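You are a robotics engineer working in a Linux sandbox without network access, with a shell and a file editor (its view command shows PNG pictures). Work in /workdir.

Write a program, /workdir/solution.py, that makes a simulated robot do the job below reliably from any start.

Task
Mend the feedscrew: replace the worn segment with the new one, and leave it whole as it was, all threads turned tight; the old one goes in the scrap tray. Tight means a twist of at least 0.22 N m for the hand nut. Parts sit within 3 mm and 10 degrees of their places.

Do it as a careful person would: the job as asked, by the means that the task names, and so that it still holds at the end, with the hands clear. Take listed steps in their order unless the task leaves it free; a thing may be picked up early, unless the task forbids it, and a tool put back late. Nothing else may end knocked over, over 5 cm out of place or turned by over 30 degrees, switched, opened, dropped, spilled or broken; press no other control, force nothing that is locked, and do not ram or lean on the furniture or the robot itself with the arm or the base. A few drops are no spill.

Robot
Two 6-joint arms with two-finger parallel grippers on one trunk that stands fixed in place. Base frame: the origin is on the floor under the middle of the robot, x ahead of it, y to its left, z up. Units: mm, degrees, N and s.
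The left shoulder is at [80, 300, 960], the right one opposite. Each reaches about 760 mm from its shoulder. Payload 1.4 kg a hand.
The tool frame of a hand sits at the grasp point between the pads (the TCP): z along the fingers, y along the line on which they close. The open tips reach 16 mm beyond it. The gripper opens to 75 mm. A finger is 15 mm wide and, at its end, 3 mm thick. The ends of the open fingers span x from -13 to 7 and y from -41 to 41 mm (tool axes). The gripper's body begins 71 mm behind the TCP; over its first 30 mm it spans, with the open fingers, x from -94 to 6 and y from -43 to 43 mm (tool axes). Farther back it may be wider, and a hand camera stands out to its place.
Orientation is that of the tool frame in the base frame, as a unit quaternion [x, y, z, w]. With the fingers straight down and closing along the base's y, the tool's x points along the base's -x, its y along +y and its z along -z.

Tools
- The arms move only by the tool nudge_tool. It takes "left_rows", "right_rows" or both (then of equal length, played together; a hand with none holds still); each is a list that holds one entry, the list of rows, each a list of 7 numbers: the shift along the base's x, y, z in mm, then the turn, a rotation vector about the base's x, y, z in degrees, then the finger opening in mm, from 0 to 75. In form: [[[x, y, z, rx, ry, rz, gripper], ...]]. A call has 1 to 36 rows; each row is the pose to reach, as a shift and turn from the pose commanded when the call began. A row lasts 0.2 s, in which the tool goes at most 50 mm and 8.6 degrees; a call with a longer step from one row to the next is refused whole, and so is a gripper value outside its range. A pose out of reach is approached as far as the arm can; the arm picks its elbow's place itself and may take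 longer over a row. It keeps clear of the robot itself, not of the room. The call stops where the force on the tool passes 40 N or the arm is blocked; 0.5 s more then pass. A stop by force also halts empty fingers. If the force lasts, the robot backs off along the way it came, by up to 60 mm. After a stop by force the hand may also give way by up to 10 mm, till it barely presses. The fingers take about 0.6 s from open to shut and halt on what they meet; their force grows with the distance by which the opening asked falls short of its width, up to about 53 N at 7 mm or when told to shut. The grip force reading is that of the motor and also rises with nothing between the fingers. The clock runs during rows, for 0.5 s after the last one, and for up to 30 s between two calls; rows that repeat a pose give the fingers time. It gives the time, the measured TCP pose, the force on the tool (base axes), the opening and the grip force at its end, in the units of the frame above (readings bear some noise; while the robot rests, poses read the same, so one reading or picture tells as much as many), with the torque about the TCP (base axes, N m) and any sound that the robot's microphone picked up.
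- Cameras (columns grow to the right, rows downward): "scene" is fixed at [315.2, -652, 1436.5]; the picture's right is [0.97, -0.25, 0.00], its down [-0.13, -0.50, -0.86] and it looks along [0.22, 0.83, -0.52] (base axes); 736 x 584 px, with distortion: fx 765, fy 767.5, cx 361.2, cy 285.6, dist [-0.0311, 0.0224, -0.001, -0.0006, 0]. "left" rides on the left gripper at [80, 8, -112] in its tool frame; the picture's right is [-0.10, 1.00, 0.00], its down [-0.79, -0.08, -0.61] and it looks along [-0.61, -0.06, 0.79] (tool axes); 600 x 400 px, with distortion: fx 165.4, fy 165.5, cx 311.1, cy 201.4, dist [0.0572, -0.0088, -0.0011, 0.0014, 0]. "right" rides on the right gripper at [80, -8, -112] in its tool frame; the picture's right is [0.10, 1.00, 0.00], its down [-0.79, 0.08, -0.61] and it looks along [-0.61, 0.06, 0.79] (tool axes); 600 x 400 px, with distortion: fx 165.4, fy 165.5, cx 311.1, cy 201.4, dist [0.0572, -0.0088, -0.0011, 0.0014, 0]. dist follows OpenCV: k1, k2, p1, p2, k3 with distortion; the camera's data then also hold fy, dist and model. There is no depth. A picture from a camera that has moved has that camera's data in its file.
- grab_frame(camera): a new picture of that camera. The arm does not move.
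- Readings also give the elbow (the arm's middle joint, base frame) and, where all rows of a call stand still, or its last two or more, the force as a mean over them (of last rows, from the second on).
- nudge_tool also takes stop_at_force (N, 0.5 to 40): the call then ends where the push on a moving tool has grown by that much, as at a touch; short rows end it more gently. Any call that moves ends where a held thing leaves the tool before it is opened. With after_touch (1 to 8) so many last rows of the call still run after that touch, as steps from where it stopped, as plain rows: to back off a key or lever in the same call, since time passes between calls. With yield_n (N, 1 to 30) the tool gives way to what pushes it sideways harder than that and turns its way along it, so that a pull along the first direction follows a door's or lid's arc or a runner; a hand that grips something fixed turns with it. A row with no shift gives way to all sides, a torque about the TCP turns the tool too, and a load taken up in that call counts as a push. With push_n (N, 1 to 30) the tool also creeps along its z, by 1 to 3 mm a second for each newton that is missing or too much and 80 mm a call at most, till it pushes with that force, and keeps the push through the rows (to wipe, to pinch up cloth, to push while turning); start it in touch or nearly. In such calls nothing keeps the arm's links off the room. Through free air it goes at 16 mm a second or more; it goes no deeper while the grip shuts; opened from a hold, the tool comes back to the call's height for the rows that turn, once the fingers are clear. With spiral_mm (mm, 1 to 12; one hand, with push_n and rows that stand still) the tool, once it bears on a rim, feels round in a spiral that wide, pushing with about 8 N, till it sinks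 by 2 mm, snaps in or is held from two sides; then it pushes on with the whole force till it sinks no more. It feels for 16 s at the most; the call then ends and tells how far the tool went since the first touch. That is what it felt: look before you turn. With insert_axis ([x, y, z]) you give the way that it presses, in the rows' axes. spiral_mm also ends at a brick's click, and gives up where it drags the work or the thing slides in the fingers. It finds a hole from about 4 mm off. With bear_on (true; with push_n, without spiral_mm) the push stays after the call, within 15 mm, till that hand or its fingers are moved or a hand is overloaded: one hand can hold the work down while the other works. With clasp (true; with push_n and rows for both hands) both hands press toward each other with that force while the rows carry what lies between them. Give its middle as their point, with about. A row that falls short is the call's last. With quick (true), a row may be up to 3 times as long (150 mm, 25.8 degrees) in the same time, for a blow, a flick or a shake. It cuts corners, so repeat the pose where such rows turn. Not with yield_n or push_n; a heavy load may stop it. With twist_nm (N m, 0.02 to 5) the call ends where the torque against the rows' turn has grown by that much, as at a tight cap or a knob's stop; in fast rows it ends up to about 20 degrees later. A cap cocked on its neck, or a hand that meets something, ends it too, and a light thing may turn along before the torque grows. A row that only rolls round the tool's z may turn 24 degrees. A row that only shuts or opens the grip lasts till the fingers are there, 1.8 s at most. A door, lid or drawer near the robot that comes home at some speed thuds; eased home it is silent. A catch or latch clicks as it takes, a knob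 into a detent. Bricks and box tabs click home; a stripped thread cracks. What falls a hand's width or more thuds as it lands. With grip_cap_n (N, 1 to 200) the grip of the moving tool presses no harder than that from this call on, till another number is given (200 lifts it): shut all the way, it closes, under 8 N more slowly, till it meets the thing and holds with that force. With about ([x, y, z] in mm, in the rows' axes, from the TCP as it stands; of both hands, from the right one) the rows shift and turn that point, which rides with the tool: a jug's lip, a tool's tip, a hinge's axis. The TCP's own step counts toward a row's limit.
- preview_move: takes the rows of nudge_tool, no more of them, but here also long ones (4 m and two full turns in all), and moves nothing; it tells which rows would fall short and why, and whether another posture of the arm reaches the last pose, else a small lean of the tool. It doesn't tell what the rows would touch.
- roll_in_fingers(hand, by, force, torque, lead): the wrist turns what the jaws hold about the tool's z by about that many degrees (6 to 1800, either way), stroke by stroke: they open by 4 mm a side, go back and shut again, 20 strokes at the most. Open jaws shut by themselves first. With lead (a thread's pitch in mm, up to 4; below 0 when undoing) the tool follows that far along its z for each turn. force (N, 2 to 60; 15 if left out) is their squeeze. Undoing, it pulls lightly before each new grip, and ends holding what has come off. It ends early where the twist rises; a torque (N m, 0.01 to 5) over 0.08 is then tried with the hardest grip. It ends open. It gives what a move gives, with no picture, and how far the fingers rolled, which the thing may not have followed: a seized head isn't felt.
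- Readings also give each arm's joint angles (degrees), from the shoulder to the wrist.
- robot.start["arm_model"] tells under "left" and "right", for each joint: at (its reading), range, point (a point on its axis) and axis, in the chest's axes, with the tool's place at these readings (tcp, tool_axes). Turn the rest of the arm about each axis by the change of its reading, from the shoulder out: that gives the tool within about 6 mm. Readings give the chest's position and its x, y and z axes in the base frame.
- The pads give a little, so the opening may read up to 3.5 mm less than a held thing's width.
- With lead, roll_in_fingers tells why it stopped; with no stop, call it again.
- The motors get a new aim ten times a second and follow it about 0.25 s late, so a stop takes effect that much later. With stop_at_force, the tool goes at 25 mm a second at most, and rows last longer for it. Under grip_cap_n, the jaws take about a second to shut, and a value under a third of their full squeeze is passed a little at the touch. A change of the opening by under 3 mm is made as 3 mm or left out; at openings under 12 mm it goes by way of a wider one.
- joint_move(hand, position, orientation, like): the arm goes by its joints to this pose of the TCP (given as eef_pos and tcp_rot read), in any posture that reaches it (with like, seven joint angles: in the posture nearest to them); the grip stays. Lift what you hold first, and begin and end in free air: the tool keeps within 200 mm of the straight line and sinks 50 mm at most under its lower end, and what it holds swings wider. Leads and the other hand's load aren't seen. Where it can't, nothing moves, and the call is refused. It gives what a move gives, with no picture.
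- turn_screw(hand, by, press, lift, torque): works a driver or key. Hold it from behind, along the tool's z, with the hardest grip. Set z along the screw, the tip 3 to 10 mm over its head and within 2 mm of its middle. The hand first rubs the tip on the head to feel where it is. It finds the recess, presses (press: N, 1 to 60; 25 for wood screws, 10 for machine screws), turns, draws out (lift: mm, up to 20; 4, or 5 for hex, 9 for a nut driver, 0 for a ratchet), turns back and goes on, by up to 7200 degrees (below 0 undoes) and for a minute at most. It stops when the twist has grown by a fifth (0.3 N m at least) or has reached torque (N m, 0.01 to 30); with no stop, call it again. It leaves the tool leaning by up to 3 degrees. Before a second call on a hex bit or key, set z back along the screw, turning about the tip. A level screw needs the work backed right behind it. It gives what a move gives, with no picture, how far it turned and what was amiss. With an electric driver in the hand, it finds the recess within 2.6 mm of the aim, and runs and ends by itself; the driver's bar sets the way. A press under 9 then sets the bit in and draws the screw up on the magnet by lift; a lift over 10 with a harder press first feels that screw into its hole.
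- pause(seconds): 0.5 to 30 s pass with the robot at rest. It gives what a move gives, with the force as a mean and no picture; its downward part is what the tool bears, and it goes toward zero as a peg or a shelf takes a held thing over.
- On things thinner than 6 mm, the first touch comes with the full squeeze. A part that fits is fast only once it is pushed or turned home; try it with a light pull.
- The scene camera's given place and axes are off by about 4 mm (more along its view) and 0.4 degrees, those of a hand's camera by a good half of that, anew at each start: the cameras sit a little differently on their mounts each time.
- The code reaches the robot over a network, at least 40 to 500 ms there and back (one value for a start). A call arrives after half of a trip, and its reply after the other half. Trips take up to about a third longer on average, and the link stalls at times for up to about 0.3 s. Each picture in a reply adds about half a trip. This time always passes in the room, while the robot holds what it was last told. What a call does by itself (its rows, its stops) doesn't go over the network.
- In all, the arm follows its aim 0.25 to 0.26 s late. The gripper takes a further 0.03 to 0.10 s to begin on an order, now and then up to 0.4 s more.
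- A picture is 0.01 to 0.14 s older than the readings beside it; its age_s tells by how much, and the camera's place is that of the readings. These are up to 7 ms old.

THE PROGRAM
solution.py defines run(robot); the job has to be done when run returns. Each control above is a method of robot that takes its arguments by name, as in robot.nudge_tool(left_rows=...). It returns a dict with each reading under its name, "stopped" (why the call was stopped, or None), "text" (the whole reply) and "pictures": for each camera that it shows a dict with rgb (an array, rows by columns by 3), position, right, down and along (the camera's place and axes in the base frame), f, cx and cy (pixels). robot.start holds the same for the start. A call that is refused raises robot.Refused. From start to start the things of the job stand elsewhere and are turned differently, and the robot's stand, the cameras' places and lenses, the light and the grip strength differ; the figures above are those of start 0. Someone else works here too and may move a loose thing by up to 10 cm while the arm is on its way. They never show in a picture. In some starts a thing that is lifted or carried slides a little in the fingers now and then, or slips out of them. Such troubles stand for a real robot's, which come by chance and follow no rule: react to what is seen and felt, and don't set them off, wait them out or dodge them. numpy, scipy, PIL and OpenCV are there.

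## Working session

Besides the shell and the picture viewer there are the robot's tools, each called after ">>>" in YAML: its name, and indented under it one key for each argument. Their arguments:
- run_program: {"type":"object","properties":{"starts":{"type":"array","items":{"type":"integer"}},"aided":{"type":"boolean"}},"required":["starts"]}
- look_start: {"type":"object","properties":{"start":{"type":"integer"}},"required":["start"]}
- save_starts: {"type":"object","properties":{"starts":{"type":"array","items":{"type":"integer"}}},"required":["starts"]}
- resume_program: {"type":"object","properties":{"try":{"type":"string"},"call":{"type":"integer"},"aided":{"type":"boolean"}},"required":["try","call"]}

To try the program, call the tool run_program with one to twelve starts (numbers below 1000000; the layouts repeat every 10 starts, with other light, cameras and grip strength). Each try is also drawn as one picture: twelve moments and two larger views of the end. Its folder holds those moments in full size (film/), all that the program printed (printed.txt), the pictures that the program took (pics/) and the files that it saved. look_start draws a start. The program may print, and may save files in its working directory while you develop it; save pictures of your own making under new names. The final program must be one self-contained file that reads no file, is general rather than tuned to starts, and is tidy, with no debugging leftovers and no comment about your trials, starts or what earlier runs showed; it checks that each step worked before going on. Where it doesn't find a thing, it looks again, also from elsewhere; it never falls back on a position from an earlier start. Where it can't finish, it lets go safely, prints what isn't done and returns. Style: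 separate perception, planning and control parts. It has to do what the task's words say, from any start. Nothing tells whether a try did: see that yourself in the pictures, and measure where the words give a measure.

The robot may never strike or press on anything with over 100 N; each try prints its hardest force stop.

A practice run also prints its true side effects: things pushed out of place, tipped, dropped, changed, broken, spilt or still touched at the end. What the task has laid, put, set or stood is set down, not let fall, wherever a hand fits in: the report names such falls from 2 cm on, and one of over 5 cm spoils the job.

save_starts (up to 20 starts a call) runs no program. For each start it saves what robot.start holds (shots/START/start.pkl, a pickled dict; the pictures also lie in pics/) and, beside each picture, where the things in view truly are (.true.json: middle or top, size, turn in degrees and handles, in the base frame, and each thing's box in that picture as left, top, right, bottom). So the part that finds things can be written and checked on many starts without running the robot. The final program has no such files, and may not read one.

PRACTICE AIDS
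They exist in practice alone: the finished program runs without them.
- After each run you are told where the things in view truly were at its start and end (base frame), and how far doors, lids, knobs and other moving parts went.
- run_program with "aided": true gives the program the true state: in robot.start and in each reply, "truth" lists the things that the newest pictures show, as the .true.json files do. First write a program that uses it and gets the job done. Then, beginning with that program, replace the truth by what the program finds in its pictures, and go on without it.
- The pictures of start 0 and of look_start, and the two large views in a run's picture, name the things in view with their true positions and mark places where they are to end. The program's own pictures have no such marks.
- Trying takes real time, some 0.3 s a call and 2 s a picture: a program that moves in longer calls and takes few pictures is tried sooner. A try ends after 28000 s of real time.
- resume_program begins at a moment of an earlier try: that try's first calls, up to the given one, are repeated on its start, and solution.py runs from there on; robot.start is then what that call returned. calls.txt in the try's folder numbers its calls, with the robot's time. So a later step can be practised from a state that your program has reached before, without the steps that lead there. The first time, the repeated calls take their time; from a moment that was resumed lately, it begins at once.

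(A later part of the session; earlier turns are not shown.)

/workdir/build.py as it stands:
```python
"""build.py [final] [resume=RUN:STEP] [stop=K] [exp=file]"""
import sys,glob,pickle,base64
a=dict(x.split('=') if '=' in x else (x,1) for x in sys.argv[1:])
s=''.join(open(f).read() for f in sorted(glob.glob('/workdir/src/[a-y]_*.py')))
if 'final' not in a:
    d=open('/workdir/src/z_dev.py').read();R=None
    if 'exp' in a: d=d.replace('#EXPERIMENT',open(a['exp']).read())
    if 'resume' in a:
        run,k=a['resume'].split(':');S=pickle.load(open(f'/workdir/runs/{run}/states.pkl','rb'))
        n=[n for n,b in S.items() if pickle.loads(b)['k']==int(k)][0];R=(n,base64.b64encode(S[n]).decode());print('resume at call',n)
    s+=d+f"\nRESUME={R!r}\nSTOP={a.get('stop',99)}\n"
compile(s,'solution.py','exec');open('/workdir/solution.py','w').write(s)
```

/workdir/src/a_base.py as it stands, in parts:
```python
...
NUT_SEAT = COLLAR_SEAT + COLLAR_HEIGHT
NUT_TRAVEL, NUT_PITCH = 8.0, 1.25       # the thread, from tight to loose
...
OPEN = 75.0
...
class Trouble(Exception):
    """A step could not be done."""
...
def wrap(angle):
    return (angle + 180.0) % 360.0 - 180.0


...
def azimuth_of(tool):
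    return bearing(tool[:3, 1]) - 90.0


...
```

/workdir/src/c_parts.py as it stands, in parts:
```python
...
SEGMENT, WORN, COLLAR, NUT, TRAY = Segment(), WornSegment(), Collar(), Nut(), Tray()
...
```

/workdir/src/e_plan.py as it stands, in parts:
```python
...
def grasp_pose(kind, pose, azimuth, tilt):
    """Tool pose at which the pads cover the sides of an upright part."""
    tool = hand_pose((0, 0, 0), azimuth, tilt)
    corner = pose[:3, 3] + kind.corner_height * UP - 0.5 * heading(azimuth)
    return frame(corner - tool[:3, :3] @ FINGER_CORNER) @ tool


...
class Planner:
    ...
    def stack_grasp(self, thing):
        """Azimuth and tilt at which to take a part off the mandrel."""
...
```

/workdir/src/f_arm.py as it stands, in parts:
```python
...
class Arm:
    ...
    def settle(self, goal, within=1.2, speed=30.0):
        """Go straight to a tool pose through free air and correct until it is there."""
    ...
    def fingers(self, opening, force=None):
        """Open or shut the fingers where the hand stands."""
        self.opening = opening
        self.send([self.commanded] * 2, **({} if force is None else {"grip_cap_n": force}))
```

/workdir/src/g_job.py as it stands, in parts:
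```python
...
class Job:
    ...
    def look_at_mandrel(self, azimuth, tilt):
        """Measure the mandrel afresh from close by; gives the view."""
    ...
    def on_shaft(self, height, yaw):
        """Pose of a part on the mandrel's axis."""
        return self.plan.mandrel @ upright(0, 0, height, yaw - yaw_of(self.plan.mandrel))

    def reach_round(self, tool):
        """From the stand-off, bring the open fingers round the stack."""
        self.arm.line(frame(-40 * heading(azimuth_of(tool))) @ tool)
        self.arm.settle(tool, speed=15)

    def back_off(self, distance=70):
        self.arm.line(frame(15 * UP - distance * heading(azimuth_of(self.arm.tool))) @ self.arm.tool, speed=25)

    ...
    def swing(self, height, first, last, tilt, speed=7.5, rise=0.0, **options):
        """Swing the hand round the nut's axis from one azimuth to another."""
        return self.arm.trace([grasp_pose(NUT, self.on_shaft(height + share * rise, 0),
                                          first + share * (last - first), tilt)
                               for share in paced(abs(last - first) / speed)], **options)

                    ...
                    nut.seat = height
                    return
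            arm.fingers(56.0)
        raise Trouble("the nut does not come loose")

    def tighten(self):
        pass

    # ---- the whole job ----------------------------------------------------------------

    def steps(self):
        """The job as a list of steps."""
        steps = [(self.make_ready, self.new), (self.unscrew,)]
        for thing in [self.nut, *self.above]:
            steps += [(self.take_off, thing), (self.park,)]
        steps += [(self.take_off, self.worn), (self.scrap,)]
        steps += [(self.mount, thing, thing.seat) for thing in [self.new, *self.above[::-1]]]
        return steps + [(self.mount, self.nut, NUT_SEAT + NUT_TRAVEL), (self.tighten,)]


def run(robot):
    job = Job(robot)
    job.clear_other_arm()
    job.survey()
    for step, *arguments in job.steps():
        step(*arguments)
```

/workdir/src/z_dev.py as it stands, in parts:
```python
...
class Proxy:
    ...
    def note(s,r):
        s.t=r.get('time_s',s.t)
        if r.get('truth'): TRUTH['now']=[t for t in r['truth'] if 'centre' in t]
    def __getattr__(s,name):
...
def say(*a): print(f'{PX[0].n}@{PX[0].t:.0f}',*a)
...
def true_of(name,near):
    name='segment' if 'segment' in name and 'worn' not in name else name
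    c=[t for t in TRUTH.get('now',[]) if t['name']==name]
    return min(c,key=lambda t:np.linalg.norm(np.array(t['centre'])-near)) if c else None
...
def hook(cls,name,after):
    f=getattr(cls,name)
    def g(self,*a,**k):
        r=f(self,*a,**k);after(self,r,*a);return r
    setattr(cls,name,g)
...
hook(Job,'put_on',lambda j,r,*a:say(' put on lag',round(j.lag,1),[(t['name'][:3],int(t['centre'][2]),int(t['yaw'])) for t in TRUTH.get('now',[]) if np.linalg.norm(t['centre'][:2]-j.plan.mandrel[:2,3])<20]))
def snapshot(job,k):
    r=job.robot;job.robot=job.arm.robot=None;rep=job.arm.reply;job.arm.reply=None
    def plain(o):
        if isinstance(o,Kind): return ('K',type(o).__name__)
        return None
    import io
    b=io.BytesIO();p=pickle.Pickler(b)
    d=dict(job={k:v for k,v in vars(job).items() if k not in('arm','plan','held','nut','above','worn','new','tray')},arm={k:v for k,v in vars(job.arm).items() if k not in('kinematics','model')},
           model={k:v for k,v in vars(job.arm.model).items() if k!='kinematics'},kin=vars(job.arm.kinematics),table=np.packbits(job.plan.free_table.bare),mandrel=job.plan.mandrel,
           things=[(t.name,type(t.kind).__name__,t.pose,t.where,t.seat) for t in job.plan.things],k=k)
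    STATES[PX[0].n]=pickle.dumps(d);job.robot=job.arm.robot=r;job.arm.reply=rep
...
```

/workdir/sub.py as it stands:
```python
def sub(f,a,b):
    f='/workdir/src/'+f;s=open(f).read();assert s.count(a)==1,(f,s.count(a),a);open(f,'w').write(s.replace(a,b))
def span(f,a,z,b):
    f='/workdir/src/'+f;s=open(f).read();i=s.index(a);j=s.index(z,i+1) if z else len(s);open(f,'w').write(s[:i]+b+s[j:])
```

```bash
cd /workdir; python - <<'E'
from sub import *
span('g_job.py',"    def tighten(","    # ---- the whole job",'''    def tighten(self):
        """Run the nut down until it bears, then turn it tight."""
        arm, nut = self.arm, self.nut
        azimuth, tilt = self.plan.stack_grasp(nut)
        arm.opening = OPEN
        self.look_at_mandrel(azimuth, tilt)
        low, high = self.plan.stroke(self.on_shaft(NUT_SEAT, 0), tilt)
        height, rise = NUT_SEAT + NUT_TRAVEL, (high - low) / 360 * NUT_PITCH
        self.reach_round(grasp_pose(NUT, self.on_shaft(height, 0), azimuth, tilt))

        def grip(start, force):
            arm.opening = 56.0
            self.swing(height, azimuth_of(arm.tool), start, tilt)
            arm.settle(grasp_pose(NUT, self.on_shaft(height, 0), start, tilt), within=1.5)
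            arm.fingers(0.0, force)
            if abs(arm.width - NUT.width) > 4:
                raise Trouble("the fingers missed the nut")

        for stroke in range(int(2 * NUT_TRAVEL / rise)):
            grip(high, 20)
            whole = self.swing(height, high, low, tilt, rise=-rise, free=False, push=0.7, twist_nm=0.25)
            lag = wrap(azimuth_of(arm.tool) - low)
            arm.fingers(56.0)
            height = max(height - rise, NUT_SEAT)
            if not whole or lag > 2.0:
                break
        else:
            raise Trouble("the nut does not bear")
        self.strokes = stroke, lag
        azimuth = (low + high) / 2 + 25
        grip(azimuth, 200)
        for _ in range(14):
            self.swing(height, azimuth, azimuth - 4, tilt, speed=3, free=False)
            azimuth -= 4
            self.lag, self.twist = wrap(azimuth_of(arm.tool) - azimuth), arm.reply["left_moment"][2]
            if self.lag > 2.7 and self.twist > 0.42:
                break
        self.swing(height, azimuth, azimuth + self.lag, tilt, speed=3, free=False)
        arm.fingers(OPEN)
        self.back_off()

''')
sub('z_dev.py',"def snapshot(","hook(Job,'tighten',lambda j,r:say(' tight',j.strokes,round(j.lag,1),j.twist,true_of('hand nut',j.plan.mandrel[:3,3])))\ndef snapshot(")
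# watch for things that jump between replies
sub('z_dev.py',"        if r.get('truth'): TRUTH['now']=[t for t in r['truth'] if 'centre' in t]","        if r.get('truth'): TRUTH['now']=[t for t in r['truth'] if 'centre' in t]")
E
python build.py
```

```text
(no output)
```

>>> run_program:
  starts: [20,22,23,25,26,27,28,29,14]
  aided: true

```text
start 20: the program ran to its end; ended at 860 s after 354 calls; force stops 0; side effects: none; picture: runs/023_start20/film.png
truly, at the start (base frame, mm): mandrel middle [530.0, 226.0, 826.0], turned -134.0 degrees; segment middle [530.0, 226.0, 782.0], turned -134.0 degrees; segment middle [516.0, 381.0, 754.0], turned -58.0 degrees; segment middle [530.0, 226.0, 839.0], turned -134.0 degrees; segment middle [530.0, 226.0, 867.0], turned -134.0 degrees; end collar middle [530.0, 226.0, 889.0], turned -134.0 degrees; hand nut middle [530.0, 226.0, 909.0], turned -134.0 degrees; worn segment middle [530.0, 226.0, 810.0], turned -134.0 degrees; scrap tray top [606.0, -64.0, 744.0], turned -53.0 degrees; lab beaker middle [550.0, -460.0, 917.0], turned -90.0 degrees; green plug middle [707.0, 435.0, 747.0], turned -180.0 degrees; yellow plug middle [749.0, 427.0, 747.0], turned 0.0 degrees; scrap tray middle [606.0, -64.0, 754.0], turned -53.0 degrees; top left counter drawer middle [622.0, -520.0, 744.0], slid to 0.0 (shut 0.0, open 445.0); lab bottle middle [720.0, -350.0, 938.0], turned -90.0 degrees; cap middle [720.0, -350.0, 999.0], turned -90.0 degrees
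truly, at the end (base frame, mm): mandrel middle [530.0, 226.0, 826.0], turned -134.0 degrees; segment middle [530.0, 226.0, 782.0], turned -134.0 degrees; segment middle [530.0, 226.0, 810.0], turned -136.0 degrees; segment middle [530.0, 225.0, 839.0], turned -136.0 degrees; segment middle [530.0, 226.0, 867.0], turned -136.0 degrees; end collar middle [530.0, 226.0, 889.0], turned -134.0 degrees; hand nut middle [530.0, 226.0, 916.0], turned -21.0 degrees; worn segment middle [604.0, -64.0, 758.0], turned -159.0 degrees; scrap tray top [606.0, -64.0, 744.0], turned -53.0 degrees; lab beaker middle [550.0, -460.0, 917.0], turned -90.0 degrees; green plug middle [707.0, 435.0, 747.0], turned -180.0 degrees; leaflet middle [856.0, 151.0, 873.0], turned -90.0 degrees; scrap tray middle [606.0, -64.0, 754.0], turned -53.0 degrees; yellow plug middle [749.0, 427.0, 747.0], turned 0.0 degrees
truly, parts that move: top left counter drawer slides from 0 (shut) to 445 (open) mm: 0 at the start, 0 to 0 on the way, 0 at the end
nt 3 True w 52.6 az -1 seen [-0.6  0.  -1.9] [ 0.2 -0.2 -0.5]
241@607  mandrel err [-1.1 -2.5 -0.1] yaw -0 tilt 0
241@607  grip change [-0.6 -0.1  0.9] [0.5 0.1 0.2] sh 0.83 err [-2.  -0.9 -0.6] yaw 1 tilt 1
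259@658  let go stack [521.2 227.3 841.9]
259@658  put on lag -0.4 [('man', 826, -134), ('seg', 782, -134), ('seg', 810, -136), ('seg', 839, -136)]
260@660 == 14 mount segment 4
262@665  look segment 4 True [618.4 360.8] err [-1.6  1.8  1.2] yaw 1 tilt 0
272@683  shut segment 4 True w 52.6 az -0 seen [-0.6 -0.3 -1.8] [ 1.4 -0.4 -0.2]
275@691  mandrel err [-1.1 -2.2 -0.4] yaw -0 tilt 0
275@691  grip change [-0.3  0.1  0.9] [-0.2  0.9 -0.3] sh 0.78 err [-1.7 -0.9 -1.7] yaw 1 tilt 1
287@723  let go stack [520.5 227.  868.9]
287@723  put on lag -0.5 [('man', 826, -134), ('seg', 782, -134), ('seg', 810, -136), ('seg', 839, -136), ('seg', 867, -136)]
288@726 == 15 mount end collar
290@728  look end collar True [419.3 320.4] err [-1.7  1.4  0.6] yaw -148 tilt 0
295@736  shut end collar True w 36.5 az -0 seen [-2.2  0.2 -0.6] [-0.2 -0.6  0. ]
298@741  mandrel err [-1.  -1.9 -0.1] yaw -0 tilt 0
298@741  grip change [-0.1  0.1  0.2] [-0.3 -0.1  0. ] sh 0.75 err [-2.3 -0.5 -1.8] yaw -148 tilt 0
306@761  let go stack [524.4 225.6 902.1]
306@761  put on lag -0.8 [('man', 826, -134), ('seg', 782, -134), ('seg', 810, -136), ('seg', 839, -136), ('seg', 867, -136), ('end', 889, -134)]
307@763 == 16 mount hand nut
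309@766  look hand nut True [437.8 105.4] err [-0.2 -2.6  0.2] yaw 12 tilt 0
314@774  shut hand nut True w 36.3 az 1 seen [-0.6 -0.4 -4.5] [-0.2 -1.1 -0. ]
317@779  mandrel err [-0.9  0.3 -0.2] yaw 0 tilt 0
317@779  grip change [-0.  -0.2  0.7] [-0.1  0.5 -0. ] sh 0.44 err [-0.4  1.2 -3.2] yaw 13 tilt 0
327@802  let go stack [524.5 227.  921.8]
327@802  put on lag -3.2 [('man', 826, -134), ('seg', 782, -134), ('seg', 810, -136), ('seg', 839, -136), ('seg', 867, -136), ('end', 889, -134), ('han', 917, 97)]
328@804 == 17 g 
330@806  mandrel err [-0.8  0.6 -0. ] yaw 0 tilt 0
Traceback (most recent call last):
  File "solution.py", line 1620, in tighten
    grip(high, 20)
    ~~~~^^^^^^^^^^
  File "solution.py", line 1614, in grip
    arm.settle(grasp_pose(NUT, self.on_shaft(height, 0), start, tilt), within=1.5)
    ~~~~~~~~~~^^^^^^^^^^^^^^^^^^^^^^^^^^^^^^^^^^^^^^^^^^^^^^^^^^^^^^^^^^^^^^^^^^^^
  File "solution.py", line 1222, in settle
    raise Trouble("the hand does not get to its place")
<run_path>.Trouble: the hand does not get to its place
354@859 end cpu 15

start 22: the program ran to its end; ended at 1 s after 1 calls; force stops 0; side effects: none; picture: runs/023_start22/film.png
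truly, at the start (base frame, mm): mandrel middle [426.0, 221.0, 826.0], turned -58.0 degrees; segment middle [426.0, 221.0, 782.0], turned -58.0 degrees; segment middle [331.0, 330.0, 754.0], turned 175.0 degrees; segment middle [426.0, 221.0, 839.0], turned -58.0 degrees; segment middle [426.0, 221.0, 867.0], turned -58.0 degrees; end collar middle [426.0, 221.0, 889.0], turned -58.0 degrees; hand nut middle [426.0, 221.0, 909.0], turned -58.0 degrees; worn segment middle [426.0, 221.0, 810.0], turned -58.0 degrees; scrap tray top [508.0, -3.0, 744.0], turned -62.0 degrees; lab beaker middle [450.0, -460.0, 917.0], turned -90.0 degrees; cap middle [620.0, -350.0, 999.0], turned -90.0 degrees; top left counter drawer middle [522.0, -520.0, 744.0], slid to 0.0 (shut 0.0, open 445.0); lab bottle middle [620.0, -350.0, 938.0], turned -90.0 degrees; green plug middle [607.0, 435.0, 747.0], turned -180.0 degrees
truly, at the end (base frame, mm): mandrel middle [426.0, 221.0, 826.0], turned -58.0 degrees; segment middle [426.0, 221.0, 782.0], turned -58.0 degrees; segment middle [331.0, 330.0, 754.0], turned 175.0 degrees; segment middle [426.0, 221.0, 839.0], turned -58.0 degrees; segment middle [426.0, 221.0, 867.0], turned -58.0 degrees; end collar middle [426.0, 221.0, 889.0], turned -58.0 degrees; hand nut middle [426.0, 221.0, 909.0], turned -58.0 degrees; worn segment middle [426.0, 221.0, 810.0], turned -58.0 degrees; scrap tray top [508.0, -3.0, 744.0], turned -62.0 degrees; lab beaker middle [450.0, -460.0, 917.0], turned -90.0 degrees; cap middle [620.0, -350.0, 999.0], turned -90.0 degrees; top left counter drawer middle [522.0, -520.0, 744.0], slid to 0.0 (shut 0.0, open 445.0); lab bottle middle [620.0, -350.0, 938.0], turned -90.0 degrees
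truly, parts that move: top left counter drawer slides from 0 (shut) to 445 (open) mm: 0 at the start, 0 to 0 on the way, 0 at the end
Traceback (most recent call last):
  File "solution.py", line 1309, in survey
    self.go(hand_pose(position, azimuth, tilt))
    ~~~~~~~^^^^^^^^^^^^^^^^^^^^^^^^^^^^^^^^^^^^
  File "solution.py", line 1270, in go
    self.arm.travel(self.plan.route(self.arm.joints, goal, self.arm.width, load))
                    ~~~~~~~~~~~~~~~^^^^^^^^^^^^^^^^^^^^^^^^^^^^^^^^^^^^^^^^^^^^^
  File "solution.py", line 954, in route
    raise Trouble("no clear way for the arm")
<run_path>.Trouble: no clear way for the arm
1@1 end cpu 0

start 23: the program ran to its end; ended at 2 s after 1 calls; force stops 0; side effects: none; picture: runs/023_start23/film.png
truly, at the start (base frame, mm): mandrel middle [482.0, 56.0, 826.0], turned -77.0 degrees; segment middle [482.0, 56.0, 782.0], turned -77.0 degrees; segment middle [330.0, 147.0, 754.0], turned -33.0 degrees; segment middle [482.0, 56.0, 839.0], turned -77.0 degrees; segment middle [482.0, 56.0, 867.0], turned -77.0 degrees; end collar middle [482.0, 56.0, 889.0], turned -77.0 degrees; hand nut middle [482.0, 56.0, 909.0], turned -77.0 degrees; worn segment middle [482.0, 56.0, 810.0], turned -77.0 degrees; scrap tray top [538.0, -131.0, 744.0], turned -61.0 degrees; scrap tray middle [538.0, -131.0, 754.0], turned -61.0 degrees; green plug middle [607.0, 385.0, 747.0], turned -180.0 degrees; yellow plug middle [649.0, 377.0, 747.0], turned 0.0 degrees; lab beaker middle [450.0, -510.0, 917.0], turned -90.0 degrees; lab bottle middle [620.0, -400.0, 938.0], turned -90.0 degrees; cap middle [620.0, -400.0, 999.0], turned -90.0 degrees; top left counter drawer middle [522.0, -570.0, 744.0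], slid to 0.0 (shut 0.0, open 445.0)
truly, at the end (base frame, mm): mandrel middle [482.0, 56.0, 826.0], turned -77.0 degrees; segment middle [482.0, 56.0, 782.0], turned -77.0 degrees; segment middle [330.0, 147.0, 754.0], turned -33.0 degrees; segment middle [482.0, 56.0, 839.0], turned -77.0 degrees; segment middle [482.0, 56.0, 867.0], turned -77.0 degrees; end collar middle [482.0, 56.0, 889.0], turned -77.0 degrees; hand nut middle [482.0, 56.0, 909.0], turned -77.0 degrees; worn segment middle [482.0, 56.0, 810.0], turned -77.0 degrees; scrap tray top [538.0, -131.0, 744.0], turned -61.0 degrees; green plug middle [607.0, 385.0, 747.0], turned -180.0 degrees; scrap tray middle [538.0, -131.0, 754.0], turned -61.0 degrees; yellow plug middle [649.0, 377.0, 747.0], turned 0.0 degrees; lab beaker middle [450.0, -510.0, 917.0], turned -90.0 degrees; cap middle [620.0, -400.0, 999.0], turned -90.0 degrees; lab bottle middle [620.0, -400.0, 938.0], turned -90.0 degrees; top left counter drawer middle [522.0, -570.0, 744.0], slid to 0.0 (shut 0.0, open 445.0)
truly, parts that move: top left counter drawer slides from 0 (shut) to 445 (open) mm: 0 at the start, 0 to 0 on the way, 0 at the end
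Traceback (most recent call last):
  File "solution.py", line 1286, in clear_other_arm
    other.line(frame((260, -360, 1030), other.tool[:3, :3]))
    ~~~~~~~~~~^^^^^^^^^^^^^^^^^^^^^^^^^^^^^^^^^^^^^^^^^^^^^^
  File "solution.py", line 1211, in line
    return self.trace([between(start, goal, share) for share in paced(rows)], **options)
           ~~~~~~~~~~^^^^^^^^^^^^^^^^^^^^^^^^^^^^^^^^^^^^^^^^^^^^^^^^^^^^^^^^^^^^^^^^^^^
  File "solution.py", line 1202, in trace
    raise Trouble("a pose is out of reach")
<run_path>.Trouble: a pose is out of reach
1@2 end cpu 0

start 25: the program ran to its end; ended at 463 s after 198 calls; force stops 0; side effects: screw segment worn is still touched; picture: runs/023_start25/film.png
truly, at the start (base frame, mm): mandrel middle [493.0, 38.0, 826.0], turned -124.0 degrees; segment middle [493.0, 38.0, 782.0], turned -124.0 degrees; segment middle [376.0, 230.0, 754.0], turned -62.0 degrees; segment middle [493.0, 38.0, 839.0], turned -124.0 degrees; segment middle [493.0, 38.0, 867.0], turned -124.0 degrees; end collar middle [493.0, 38.0, 889.0], turned -124.0 degrees; hand nut middle [493.0, 38.0, 909.0], turned -124.0 degrees; worn segment middle [493.0, 38.0, 810.0], turned -124.0 degrees; scrap tray top [556.0, -192.0, 744.0], turned -59.0 degrees; green plug middle [657.0, 335.0, 747.0], turned -180.0 degrees; scrap tray middle [556.0, -192.0, 754.0], turned -59.0 degrees; lab beaker middle [500.0, -560.0, 917.0], turned -90.0 degrees; yellow plug middle [699.0, 327.0, 747.0], turned 0.0 degrees; lab bottle middle [670.0, -450.0, 938.0], turned -90.0 degrees; cap middle [670.0, -450.0, 999.0], turned -90.0 degrees; leak tester middle [469.0, 708.0, 768.0], turned -90.0 degrees
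truly, at the end (base frame, mm): mandrel middle [493.0, 38.0, 826.0], turned -124.0 degrees; segment middle [493.0, 38.0, 782.0], turned -124.0 degrees; segment middle [376.0, 230.0, 754.0], turned -62.0 degrees; segment middle [582.0, 159.0, 754.0], turned -109.0 degrees; segment middle [408.0, -86.0, 754.0], turned -142.0 degrees; end collar middle [370.0, 121.0, 748.0], turned -123.0 degrees; hand nut middle [489.0, 207.0, 752.0], turned 136.0 degrees; worn segment middle [532.0, -168.0, 861.0], turned -145.0 degrees; scrap tray top [556.0, -192.0, 744.0], turned -59.0 degrees; scrap tray middle [556.0, -192.0, 754.0], turned -59.0 degrees; lab bottle middle [670.0, -450.0, 938.0], turned -90.0 degrees; lab beaker middle [500.0, -560.0, 917.0], turned -90.0 degrees; cap middle [670.0, -450.0, 999.0], turned -90.0 degrees; leaflet middle [805.0, 58.0, 873.0], turned -89.0 degrees
23@36 survey [6.3 1.2 2.6 1.8 1.5 1.2 0.9 1.3 1.9 2.5] err [-0.1  1.2  0. ] yaw -0 tilt 0 [-0.  -1.1  0.4 -0.5  0.5  2.2] new err [-5.3  5.6  0.1] yaw -1 tilt 0 tray err [ 1.6 -4.4 -0.4] yaw -91 tilt 0
23@36 == 0 make_ready new segment
23@36 == 1 unscrew 
25@42  mandrel err [ 1.   1.5 -0.3] yaw -0 tilt 0
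117@324 == 2 take_off hand nut
119@325  mandrel err [0.5 1.  0. ] yaw -0 tilt 0
123@331  shut hand nut True w 36.5 az 0 seen [ 3.   0.1 -4. ] [0.1 1.1 0. ]
126@336 == 3 park 
130@344  let go table [486.4 208.6 762.1]
131@346 == 4 take_off end collar
133@348  mandrel err [-0.1  0.7 -0.4] yaw -0 tilt 0
138@354  shut end collar True w 36.7 az -0 seen [-0.5 -0.  -0.6] [-0.3 -0.1 -0. ]
142@362 == 5 park 
146@369  let go table [368.2 120.9 762.7]
147@371 == 6 take_off segment 4
149@373  mandrel err [-0.3  0.4 -0.9] yaw -0 tilt 0
157@385  shut segment 4 True w 52.6 az 0 seen [ 0.6 -0.2 -5.4] [ 1.5 -0.2  2. ]
162@394 == 7 park 
166@403  let go table [408.8 -82.8 762.9]
167@404 == 8 take_off segment 3
169@408  mandrel err [ 0.4  1.7 -0.5] yaw -0 tilt 0
173@414  shut segment 3 True w 52.8 az 0 seen [ 0.4 -0.1 -3.9] [-2.1  1.2 -3.5]
178@424 == 9 park 
182@433  let go table [578.9 161.  759.3]
183@434 == 10 take_off worn segment
185@438  mandrel err [-0.5  1.2 -0.8] yaw -0 tilt 0
191@447  shut worn segment True w 52.3 az -0 seen [-1.  -0.2 -3.3] [1.3 0.8 0.3]
196@458 == 11 scrap 
198@463  look scrap tray False [ 557.6 -196.4] err [ 1.6 -4.4 -0.6] yaw -91 tilt 0
Traceback (most recent call last):
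  File "solution.py", line 1738, in run
    snapshot(job,k);TRUTH['step']=f"{step.__name__} {args[0].name if args else ''}";say(f'== {k}',TRUTH['step']);step(*args)
                                                                                                                 ~~~~^^^^^^^
  File "solution.py", line 1455, in scrap
    raise Trouble("the scrap tray was not found")
<run_path>.Trouble: the scrap tray was not found
198@463 end cpu 11

start 26: the program ran to its end; ended at 2 s after 1 calls; force stops 0; side effects: none; picture: runs/023_start26/film.png
truly, at the start (base frame, mm): mandrel middle [498.0, 225.0, 826.0], turned -102.0 degrees; segment middle [498.0, 225.0, 782.0], turned -102.0 degrees; segment middle [523.0, 367.0, 754.0], turned -76.0 degrees; segment middle [498.0, 225.0, 839.0], turned -102.0 degrees; segment middle [498.0, 225.0, 867.0], turned -102.0 degrees; end collar middle [498.0, 225.0, 889.0], turned -102.0 degrees; hand nut middle [498.0, 225.0, 909.0], turned -102.0 degrees; worn segment middle [498.0, 225.0, 810.0], turned -102.0 degrees; scrap tray top [508.0, 44.0, 744.0], turned -89.0 degrees; lab beaker middle [450.0, -460.0, 917.0], turned -90.0 degrees; cap middle [620.0, -350.0, 999.0], turned -90.0 degrees; lab bottle middle [620.0, -350.0, 938.0], turned -90.0 degrees; top left counter drawer middle [522.0, -520.0, 744.0], slid to 0.0 (shut 0.0, open 445.0); scrap tray middle [508.0, 44.0, 754.0], turned -89.0 degrees
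truly, at the end (base frame, mm): mandrel middle [498.0, 225.0, 826.0], turned -102.0 degrees; segment middle [498.0, 225.0, 782.0], turned -102.0 degrees; segment middle [523.0, 367.0, 754.0], turned -76.0 degrees; segment middle [498.0, 225.0, 839.0], turned -102.0 degrees; segment middle [498.0, 225.0, 867.0], turned -102.0 degrees; end collar middle [498.0, 225.0, 889.0], turned -102.0 degrees; hand nut middle [498.0, 225.0, 909.0], turned -102.0 degrees; worn segment middle [498.0, 225.0, 810.0], turned -102.0 degrees; scrap tray top [508.0, 44.0, 744.0], turned -89.0 degrees; lab beaker middle [450.0, -460.0, 917.0], turned -90.0 degrees; cap middle [620.0, -350.0, 999.0], turned -90.0 degrees; lab bottle middle [620.0, -350.0, 938.0], turned -90.0 degrees; top left counter drawer middle [522.0, -520.0, 744.0], slid to 0.0 (shut 0.0, open 445.0); scrap tray middle [508.0, 44.0, 754.0], turned -89.0 degrees
truly, parts that move: top left counter drawer slides from 0 (shut) to 445 (open) mm: 0 at the start, 0 to 0 on the way, 0 at the end
Traceback (most recent call last):
  File "solution.py", line 1309, in survey
    self.go(hand_pose(position, azimuth, tilt))
    ~~~~~~~^^^^^^^^^^^^^^^^^^^^^^^^^^^^^^^^^^^^
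  File "solution.py", line 1270, in go
    self.arm.travel(self.plan.route(self.arm.joints, goal, self.arm.width, load))
                    ~~~~~~~~~~~~~~~^^^^^^^^^^^^^^^^^^^^^^^^^^^^^^^^^^^^^^^^^^^^^
  File "solution.py", line 954, in route
    raise Trouble("no clear way for the arm")
<run_path>.Trouble: no clear way for the arm
1@1 end cpu 0

start 27: the program ran to its end; ended at 2 s after 1 calls; force stops 0; side effects: none; picture: runs/023_start27/film.png
truly, at the start (base frame, mm): mandrel middle [514.0, 114.0, 826.0], turned -38.0 degrees; segment middle [514.0, 114.0, 782.0], turned -38.0 degrees; segment middle [340.0, 171.0, 754.0], turned -28.0 degrees; segment middle [514.0, 114.0, 839.0], turned -38.0 degrees; segment middle [514.0, 114.0, 867.0], turned -38.0 degrees; end collar middle [514.0, 114.0, 889.0], turned -38.0 degrees; hand nut middle [514.0, 114.0, 909.0], turned -38.0 degrees; worn segment middle [514.0, 114.0, 810.0], turned -38.0 degrees; scrap tray top [527.0, -98.0, 744.0], turned -125.0 degrees; lab beaker middle [450.0, -460.0, 917.0], turned -90.0 degrees; cap middle [620.0, -350.0, 999.0], turned -90.0 degrees; top left counter drawer middle [522.0, -520.0, 744.0], slid to 0.0 (shut 0.0, open 445.0); lab bottle middle [620.0, -350.0, 938.0], turned -90.0 degrees; green plug middle [607.0, 435.0, 747.0], turned -180.0 degrees
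truly, at the end (base frame, mm): mandrel middle [514.0, 114.0, 826.0], turned -38.0 degrees; segment middle [514.0, 114.0, 782.0], turned -38.0 degrees; segment middle [340.0, 171.0, 754.0], turned -28.0 degrees; segment middle [514.0, 114.0, 839.0], turned -38.0 degrees; segment middle [514.0, 114.0, 867.0], turned -38.0 degrees; end collar middle [514.0, 114.0, 889.0], turned -38.0 degrees; hand nut middle [514.0, 114.0, 909.0], turned -38.0 degrees; worn segment middle [514.0, 114.0, 810.0], turned -38.0 degrees; scrap tray top [527.0, -98.0, 744.0], turned -125.0 degrees; lab beaker middle [450.0, -460.0, 917.0], turned -90.0 degrees; cap middle [620.0, -350.0, 999.0], turned -90.0 degrees; top left counter drawer middle [522.0, -520.0, 744.0], slid to 0.0 (shut 0.0, open 445.0); lab bottle middle [620.0, -350.0, 938.0], turned -90.0 degrees
truly, parts that move: top left counter drawer slides from 0 (shut) to 445 (open) mm: 0 at the start, 0 to 0 on the way, 0 at the end
Traceback (most recent call last):
  File "solution.py", line 1309, in survey
    self.go(hand_pose(position, azimuth, tilt))
    ~~~~~~~^^^^^^^^^^^^^^^^^^^^^^^^^^^^^^^^^^^^
  File "solution.py", line 1270, in go
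    self.arm.travel(self.plan.route(self.arm.joints, goal, self.arm.width, load))
                    ~~~~~~~~~~~~~~~^^^^^^^^^^^^^^^^^^^^^^^^^^^^^^^^^^^^^^^^^^^^^
  File "solution.py", line 954, in route
    raise Trouble("no clear way for the arm")
<run_path>.Trouble: no clear way for the arm
1@2 end cpu 0

start 28: the program ran to its end; ended at 452 s after 195 calls; force stops 0; side effects: screw segment worn is still touched; picture: runs/023_start28/film.png
truly, at the start (base frame, mm): mandrel middle [495.0, 71.0, 826.0], turned -120.0 degrees; segment middle [495.0, 71.0, 782.0], turned -120.0 degrees; segment middle [435.0, 284.0, 754.0], turned -43.0 degrees; segment middle [495.0, 71.0, 839.0], turned -120.0 degrees; segment middle [495.0, 71.0, 867.0], turned -120.0 degrees; end collar middle [495.0, 71.0, 889.0], turned -120.0 degrees; hand nut middle [495.0, 71.0, 909.0], turned -120.0 degrees; worn segment middle [495.0, 71.0, 810.0], turned -120.0 degrees; scrap tray top [590.0, -153.0, 744.0], turned -67.0 degrees; green plug middle [657.0, 335.0, 747.0], turned -180.0 degrees; lab beaker middle [500.0, -560.0, 917.0], turned -90.0 degrees; yellow plug middle [699.0, 327.0, 747.0], turned 0.0 degrees; scrap tray middle [590.0, -153.0, 754.0], turned -67.0 degrees; lab bottle middle [670.0, -450.0, 938.0], turned -90.0 degrees; cap middle [670.0, -450.0, 999.0], turned -90.0 degrees; leak tester middle [469.0, 708.0, 768.0], turned -90.0 degrees
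truly, at the end (base frame, mm): mandrel middle [495.0, 71.0, 826.0], turned -120.0 degrees; segment middle [495.0, 71.0, 782.0], turned -120.0 degrees; segment middle [435.0, 284.0, 754.0], turned -43.0 degrees; segment middle [609.0, 184.0, 754.0], turned -105.0 degrees; segment middle [380.0, 177.0, 754.0], turned -115.0 degrees; end collar middle [369.0, -44.0, 748.0], turned -141.0 degrees; hand nut middle [515.0, 228.0, 752.0], turned 127.0 degrees; worn segment middle [563.0, -131.0, 866.0], turned -133.0 degrees; scrap tray top [590.0, -153.0, 744.0], turned -67.0 degrees; scrap tray middle [590.0, -153.0, 754.0], turned -67.0 degrees; leaflet middle [803.0, 65.0, 873.0], turned -89.0 degrees; lab beaker middle [500.0, -560.0, 917.0], turned -90.0 degrees; lab bottle middle [670.0, -450.0, 938.0], turned -90.0 degrees; cap middle [670.0, -450.0, 999.0], turned -90.0 degrees
23@37 survey [4.  1.4 2.2 2.  1.4 0.3 1.  0.8 0.8 2.3] err [-0.3  1.   0. ] yaw -0 tilt 0 [ 0.  -1.2  0.3 -0.6  0.8 -1. ] new err [-2.7  2.1  0.2] yaw 2 tilt 0 tray err [ 2.2 -4.7 -0.6] yaw -91 tilt 0
23@37 == 0 make_ready new segment
23@37 == 1 unscrew 
25@42  mandrel err [ 0.5  1.5 -0. ] yaw -0 tilt 0
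114@312 == 2 take_off hand nut
116@313  mandrel err [ 0.6  1.9 -0.1] yaw -0 tilt 0
124@325  shut hand nut True w 36.5 az -0 seen [-3.1 -0.2  3.7] [-0.1 -2.8  0. ]
127@330 == 3 park 
131@339  let go table [510.5 227.4 760. ]
132@340 == 4 take_off end collar
134@343  mandrel err [-0.8  0.  -0. ] yaw -0 tilt 0
141@353  shut end collar True w 36.7 az 0 seen [-2.  -0.3  0.5] [ 0.  -1.2  0. ]
145@360 == 5 park 
149@370  let go table [365.9 -41.4 763.9]
150@372 == 6 take_off segment 4
152@374  mandrel err [0.1 2.4 0.4] yaw 0 tilt 0
156@379  shut segment 4 True w 52.7 az -0 seen [ 1.8 -0.4 -3.9] [2.  0.9 1.4]
161@388 == 7 park 
165@396  let go table [377.  177.5 763.5]
166@398 == 8 take_off segment 3
168@400  mandrel err [-1.1 -0.1 -0.4] yaw -0 tilt 0
172@406  shut segment 3 True w 52.7 az 1 seen [-0.2 -0.3 -3.2] [-0.2  0.1 -1.8]
177@415 == 9 park 
181@424  let go table [605.1 183.8 760.4]
182@426 == 10 take_off worn segment
184@431  mandrel err [-0.7  0.5 -0.4] yaw -0 tilt 0
188@437  shut worn segment True w 52.9 az -0 seen [-1.3 -0.2 -1.6] [ 2.3 -0.2  1.6]
193@447 == 11 scrap 
195@452  look scrap tray False [ 592.2 -157.7] err [ 2.2 -4.7 -0.9] yaw -91 tilt 0
Traceback (most recent call last):
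  File "solution.py", line 1738, in run
    snapshot(job,k);TRUTH['step']=f"{step.__name__} {args[0].name if args else ''}";say(f'== {k}',TRUTH['step']);step(*args)
                                                                                                                 ~~~~^^^^^^^
  File "solution.py", line 1455, in scrap
    raise Trouble("the scrap tray was not found")
<run_path>.Trouble: the scrap tray was not found
195@452 end cpu 12

start 29: the program ran to its end; ended at 416 s after 190 calls; force stops 0; side effects: screw segment worn is still touched; picture: runs/023_start29/film.png
truly, at the start (base frame, mm): mandrel middle [486.0, 59.0, 826.0], turned -53.0 degrees; segment middle [486.0, 59.0, 782.0], turned -53.0 degrees; segment middle [384.0, 207.0, 754.0], turned -74.0 degrees; segment middle [486.0, 59.0, 839.0], turned -53.0 degrees; segment middle [486.0, 59.0, 867.0], turned -53.0 degrees; end collar middle [486.0, 59.0, 889.0], turned -53.0 degrees; hand nut middle [486.0, 59.0, 909.0], turned -53.0 degrees; worn segment middle [486.0, 59.0, 810.0], turned -53.0 degrees; scrap tray top [464.0, -129.0, 744.0], turned -127.0 degrees; scrap tray middle [464.0, -129.0, 754.0], turned -127.0 degrees; green plug middle [607.0, 335.0, 747.0], turned -180.0 degrees; yellow plug middle [649.0, 327.0, 747.0], turned 0.0 degrees; lab bottle middle [620.0, -450.0, 938.0], turned -90.0 degrees; lab beaker middle [450.0, -560.0, 917.0], turned -90.0 degrees; cap middle [620.0, -450.0, 999.0], turned -90.0 degrees; top left counter drawer middle [522.0, -620.0, 744.0], slid to 0.0 (shut 0.0, open 445.0)
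truly, at the end (base frame, mm): mandrel middle [486.0, 59.0, 826.0], turned -53.0 degrees; segment middle [486.0, 59.0, 782.0], turned -53.0 degrees; segment middle [384.0, 207.0, 754.0], turned -74.0 degrees; segment middle [327.0, 86.0, 754.0], turned -63.0 degrees; segment middle [589.0, 189.0, 754.0], turned -35.0 degrees; end collar middle [497.0, 231.0, 748.0], turned -32.0 degrees; hand nut middle [360.0, -30.0, 752.0], turned 170.0 degrees; worn segment middle [453.0, -111.0, 864.0], turned -79.0 degrees; scrap tray top [464.0, -129.0, 744.0], turned -127.0 degrees; scrap tray middle [464.0, -129.0, 754.0], turned -127.0 degrees; lab beaker middle [450.0, -560.0, 917.0], turned -90.0 degrees; leaflet middle [767.0, 48.0, 873.0], turned -90.0 degrees; cap middle [620.0, -450.0, 999.0], turned -90.0 degrees; lab bottle middle [620.0, -450.0, 938.0], turned -90.0 degrees
truly, parts that move: top left counter drawer slides from 0 (shut) to 445 (open) mm: 0 at the start, 0 to 0 on the way, 0 at the end
23@35 survey [4.7 1.7 2.4 1.7 1.  0.9 0.9 1.4 1.1 2.7] err [-3.   0.2  0. ] yaw -1 tilt 0 [ 0.  -1.2  0.5  0.6 -0.2 -3.3] new err [-0.3 -0.6  0.5] yaw -1 tilt 0 tray err [-3.6 -0.9  0.1] yaw -91 tilt 0
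23@35 == 0 make_ready new segment
23@35 == 1 unscrew 
25@41  mandrel err [-2.6  0.6 -0.1] yaw -1 tilt 0
111@291 == 2 take_off hand nut
113@292  mandrel err [-2.5  1.3 -0. ] yaw -1 tilt 0
117@297  shut hand nut True w 36.7 az 0 seen [ 2.9 -0.1 -3.5] [-0.3  1.5  0. ]
120@302 == 3 park 
124@309  let go table [354.5 -26.3 766.3]
125@311 == 4 take_off end collar
127@313  mandrel err [-2.3  1.1 -0.3] yaw -1 tilt 0
131@318  shut end collar True w 36.5 az -0 seen [ 0.1 -0.1 -0.4] [ 0.   0.6 -0. ]
135@324 == 5 park 
139@332  let go table [492.9 232.3 762.4]
140@334 == 6 take_off segment 4
142@336  mandrel err [-3.3 -1.  -0. ] yaw -1 tilt 0
147@343  shut segment 4 True w 52.6 az -0 seen [ 0.6 -0.1 -3.8] [-2.6  1.2 -3.3]
152@352 == 7 park 
156@360  let go table [585.1 187.  762.9]
157@362 == 8 take_off segment 3
159@366  mandrel err [-3.7 -1.2 -0.4] yaw -1 tilt 0
167@378  shut segment 3 True w 52.6 az 1 seen [ 1.2 -0.1 -4.3] [-2.4  1.6 -3.2]
172@387 == 9 park 
176@393  let go table [324.9  88.7 760.9]
177@395 == 10 take_off worn segment
179@397  mandrel err [-2.   1.4 -0.4] yaw -0 tilt 0
183@402  shut worn segment True w 52.6 az -0 seen [-0.9  0.  -3.2] [-0.1  0.8  0.3]
188@411 == 11 scrap 
190@416  look scrap tray False [ 460.4 -129.9] err [-3.6 -0.9 -0.2] yaw -91 tilt 0
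Traceback (most recent call last):
  File "solution.py", line 1738, in run
    snapshot(job,k);TRUTH['step']=f"{step.__name__} {args[0].name if args else ''}";say(f'== {k}',TRUTH['step']);step(*args)
                                                                                                                 ~~~~^^^^^^^
  File "solution.py", line 1455, in scrap
    raise Trouble("the scrap tray was not found")
<run_path>.Trouble: the scrap tray was not found
190@416 end cpu 12

start 14: the program ran to its end; ended at 404 s after 183 calls; force stops 0; side effects: none; picture: runs/023_start14/film.png
truly, at the start (base frame, mm): mandrel middle [517.0, 151.0, 826.0], turned -110.0 degrees; segment middle [517.0, 151.0, 782.0], turned -110.0 degrees; segment middle [347.0, 271.0, 754.0], turned -40.0 degrees; segment middle [517.0, 151.0, 839.0], turned -110.0 degrees; segment middle [517.0, 151.0, 867.0], turned -110.0 degrees; end collar middle [517.0, 151.0, 889.0], turned -110.0 degrees; hand nut middle [517.0, 151.0, 909.0], turned -110.0 degrees; worn segment middle [517.0, 151.0, 810.0], turned -110.0 degrees; scrap tray top [567.0, -25.0, 744.0], turned -86.0 degrees; green plug middle [607.0, 385.0, 747.0], turned -180.0 degrees; lab bottle middle [620.0, -400.0, 938.0], turned -90.0 degrees; lab beaker middle [450.0, -510.0, 917.0], turned -90.0 degrees; yellow plug middle [649.0, 377.0, 747.0], turned 0.0 degrees; scrap tray middle [567.0, -25.0, 754.0], turned -86.0 degrees; top left counter drawer middle [522.0, -570.0, 744.0], slid to 0.0 (shut 0.0, open 445.0); leaflet middle [767.0, 98.0, 873.0], turned -90.0 degrees
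truly, at the end (base frame, mm): mandrel middle [517.0, 151.0, 826.0], turned -110.0 degrees; segment middle [517.0, 151.0, 782.0], turned -110.0 degrees; segment middle [347.0, 271.0, 754.0], turned -40.0 degrees; segment middle [517.0, 151.0, 839.0], turned -110.0 degrees; segment middle [349.0, 113.0, 754.0], turned -126.0 degrees; end collar middle [407.0, 21.0, 748.0], turned -131.0 degrees; hand nut middle [503.0, 323.0, 752.0], turned 143.0 degrees; worn segment middle [517.0, 151.0, 810.0], turned -110.0 degrees; scrap tray top [567.0, -25.0, 744.0], turned -86.0 degrees; scrap tray middle [567.0, -25.0, 754.0], turned -86.0 degrees; leaflet middle [767.0, 98.0, 873.0], turned -90.0 degrees; green plug middle [607.0, 385.0, 747.0], turned -180.0 degrees; lab beaker middle [450.0, -510.0, 917.0], turned -90.0 degrees; yellow plug middle [649.0, 377.0, 747.0], turned 0.0 degrees; cap middle [620.0, -400.0, 999.0], turned -90.0 degrees; lab bottle middle [620.0, -400.0, 938.0], turned -90.0 degrees
truly, parts that move: top left counter drawer slides from 0 (shut) to 445 (open) mm: 0 at the start, 0 to 0 on the way, 0 at the end
23@34 survey [4.1 2.7 1.6 2.1 1.3 1.1 1.  0.9 1.5 2.3] err [-1.5  0.9  0. ] yaw 0 tilt 0 [-0.  -1.4  0.7 -1.5  0.2  1.4] new err [-1.2  3.   0. ] yaw 2 tilt 0 tray err [-9.2 13.1 -0.7] yaw -90 tilt 0
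23@34 == 0 make_ready new segment
23@34 == 1 unscrew 
25@39  mandrel err [-1.2  1.8 -0.1] yaw 1 tilt 0
124@317 == 2 take_off hand nut
126@318  mandrel err [-1.4  1.  -0.1] yaw 0 tilt 0
131@324  shut hand nut True w 36.7 az 0 seen [-2.3 -0.7  3.7] [ 0.5 -1.4 -0. ]
134@329 == 3 park 
138@338  let go table [497.6 323.  764.6]
139@340 == 4 take_off end collar
141@342  mandrel err [-2.1 -1.   0.3] yaw 0 tilt 0
146@348  shut end collar True w 36.7 az 1 seen [-1.2 -0.   1.3] [-0.2  0.1  0. ]
150@355 == 5 park 
154@361  let go table [402.   21.4 765.1]
155@363 == 6 take_off segment 4
157@365  mandrel err [-0.8  2.6  0.1] yaw 0 tilt 0
163@373  shut segment 4 True w 52.4 az -0 seen [ 3.8 -0.  -6.3] [ 0.1 -2.8  1. ]
168@381 == 7 park 
172@388  let go table [346.1 113.6 764.3]
173@390 == 8 take_off segment 3
175@392  mandrel err [-1.   2.7  0.1] yaw 0 tilt 0
Traceback (most recent call last):
  File "solution.py", line 1501, in take_off
    self.reach_round(grasp_pose(thing.kind, thing.pose, azimuth, tilt))
    ~~~~~~~~~~~~~~~~^^^^^^^^^^^^^^^^^^^^^^^^^^^^^^^^^^^^^^^^^^^^^^^^^^^
  File "solution.py", line 1477, in reach_round
    self.arm.settle(tool, speed=15)
    ~~~~~~~~~~~~~~~^^^^^^^^^^^^^^^^
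  File "solution.py", line 1222, in settle
    raise Trouble("the hand does not get to its place")
<run_path>.Trouble: the hand does not get to its place
183@404 end cpu 10
```

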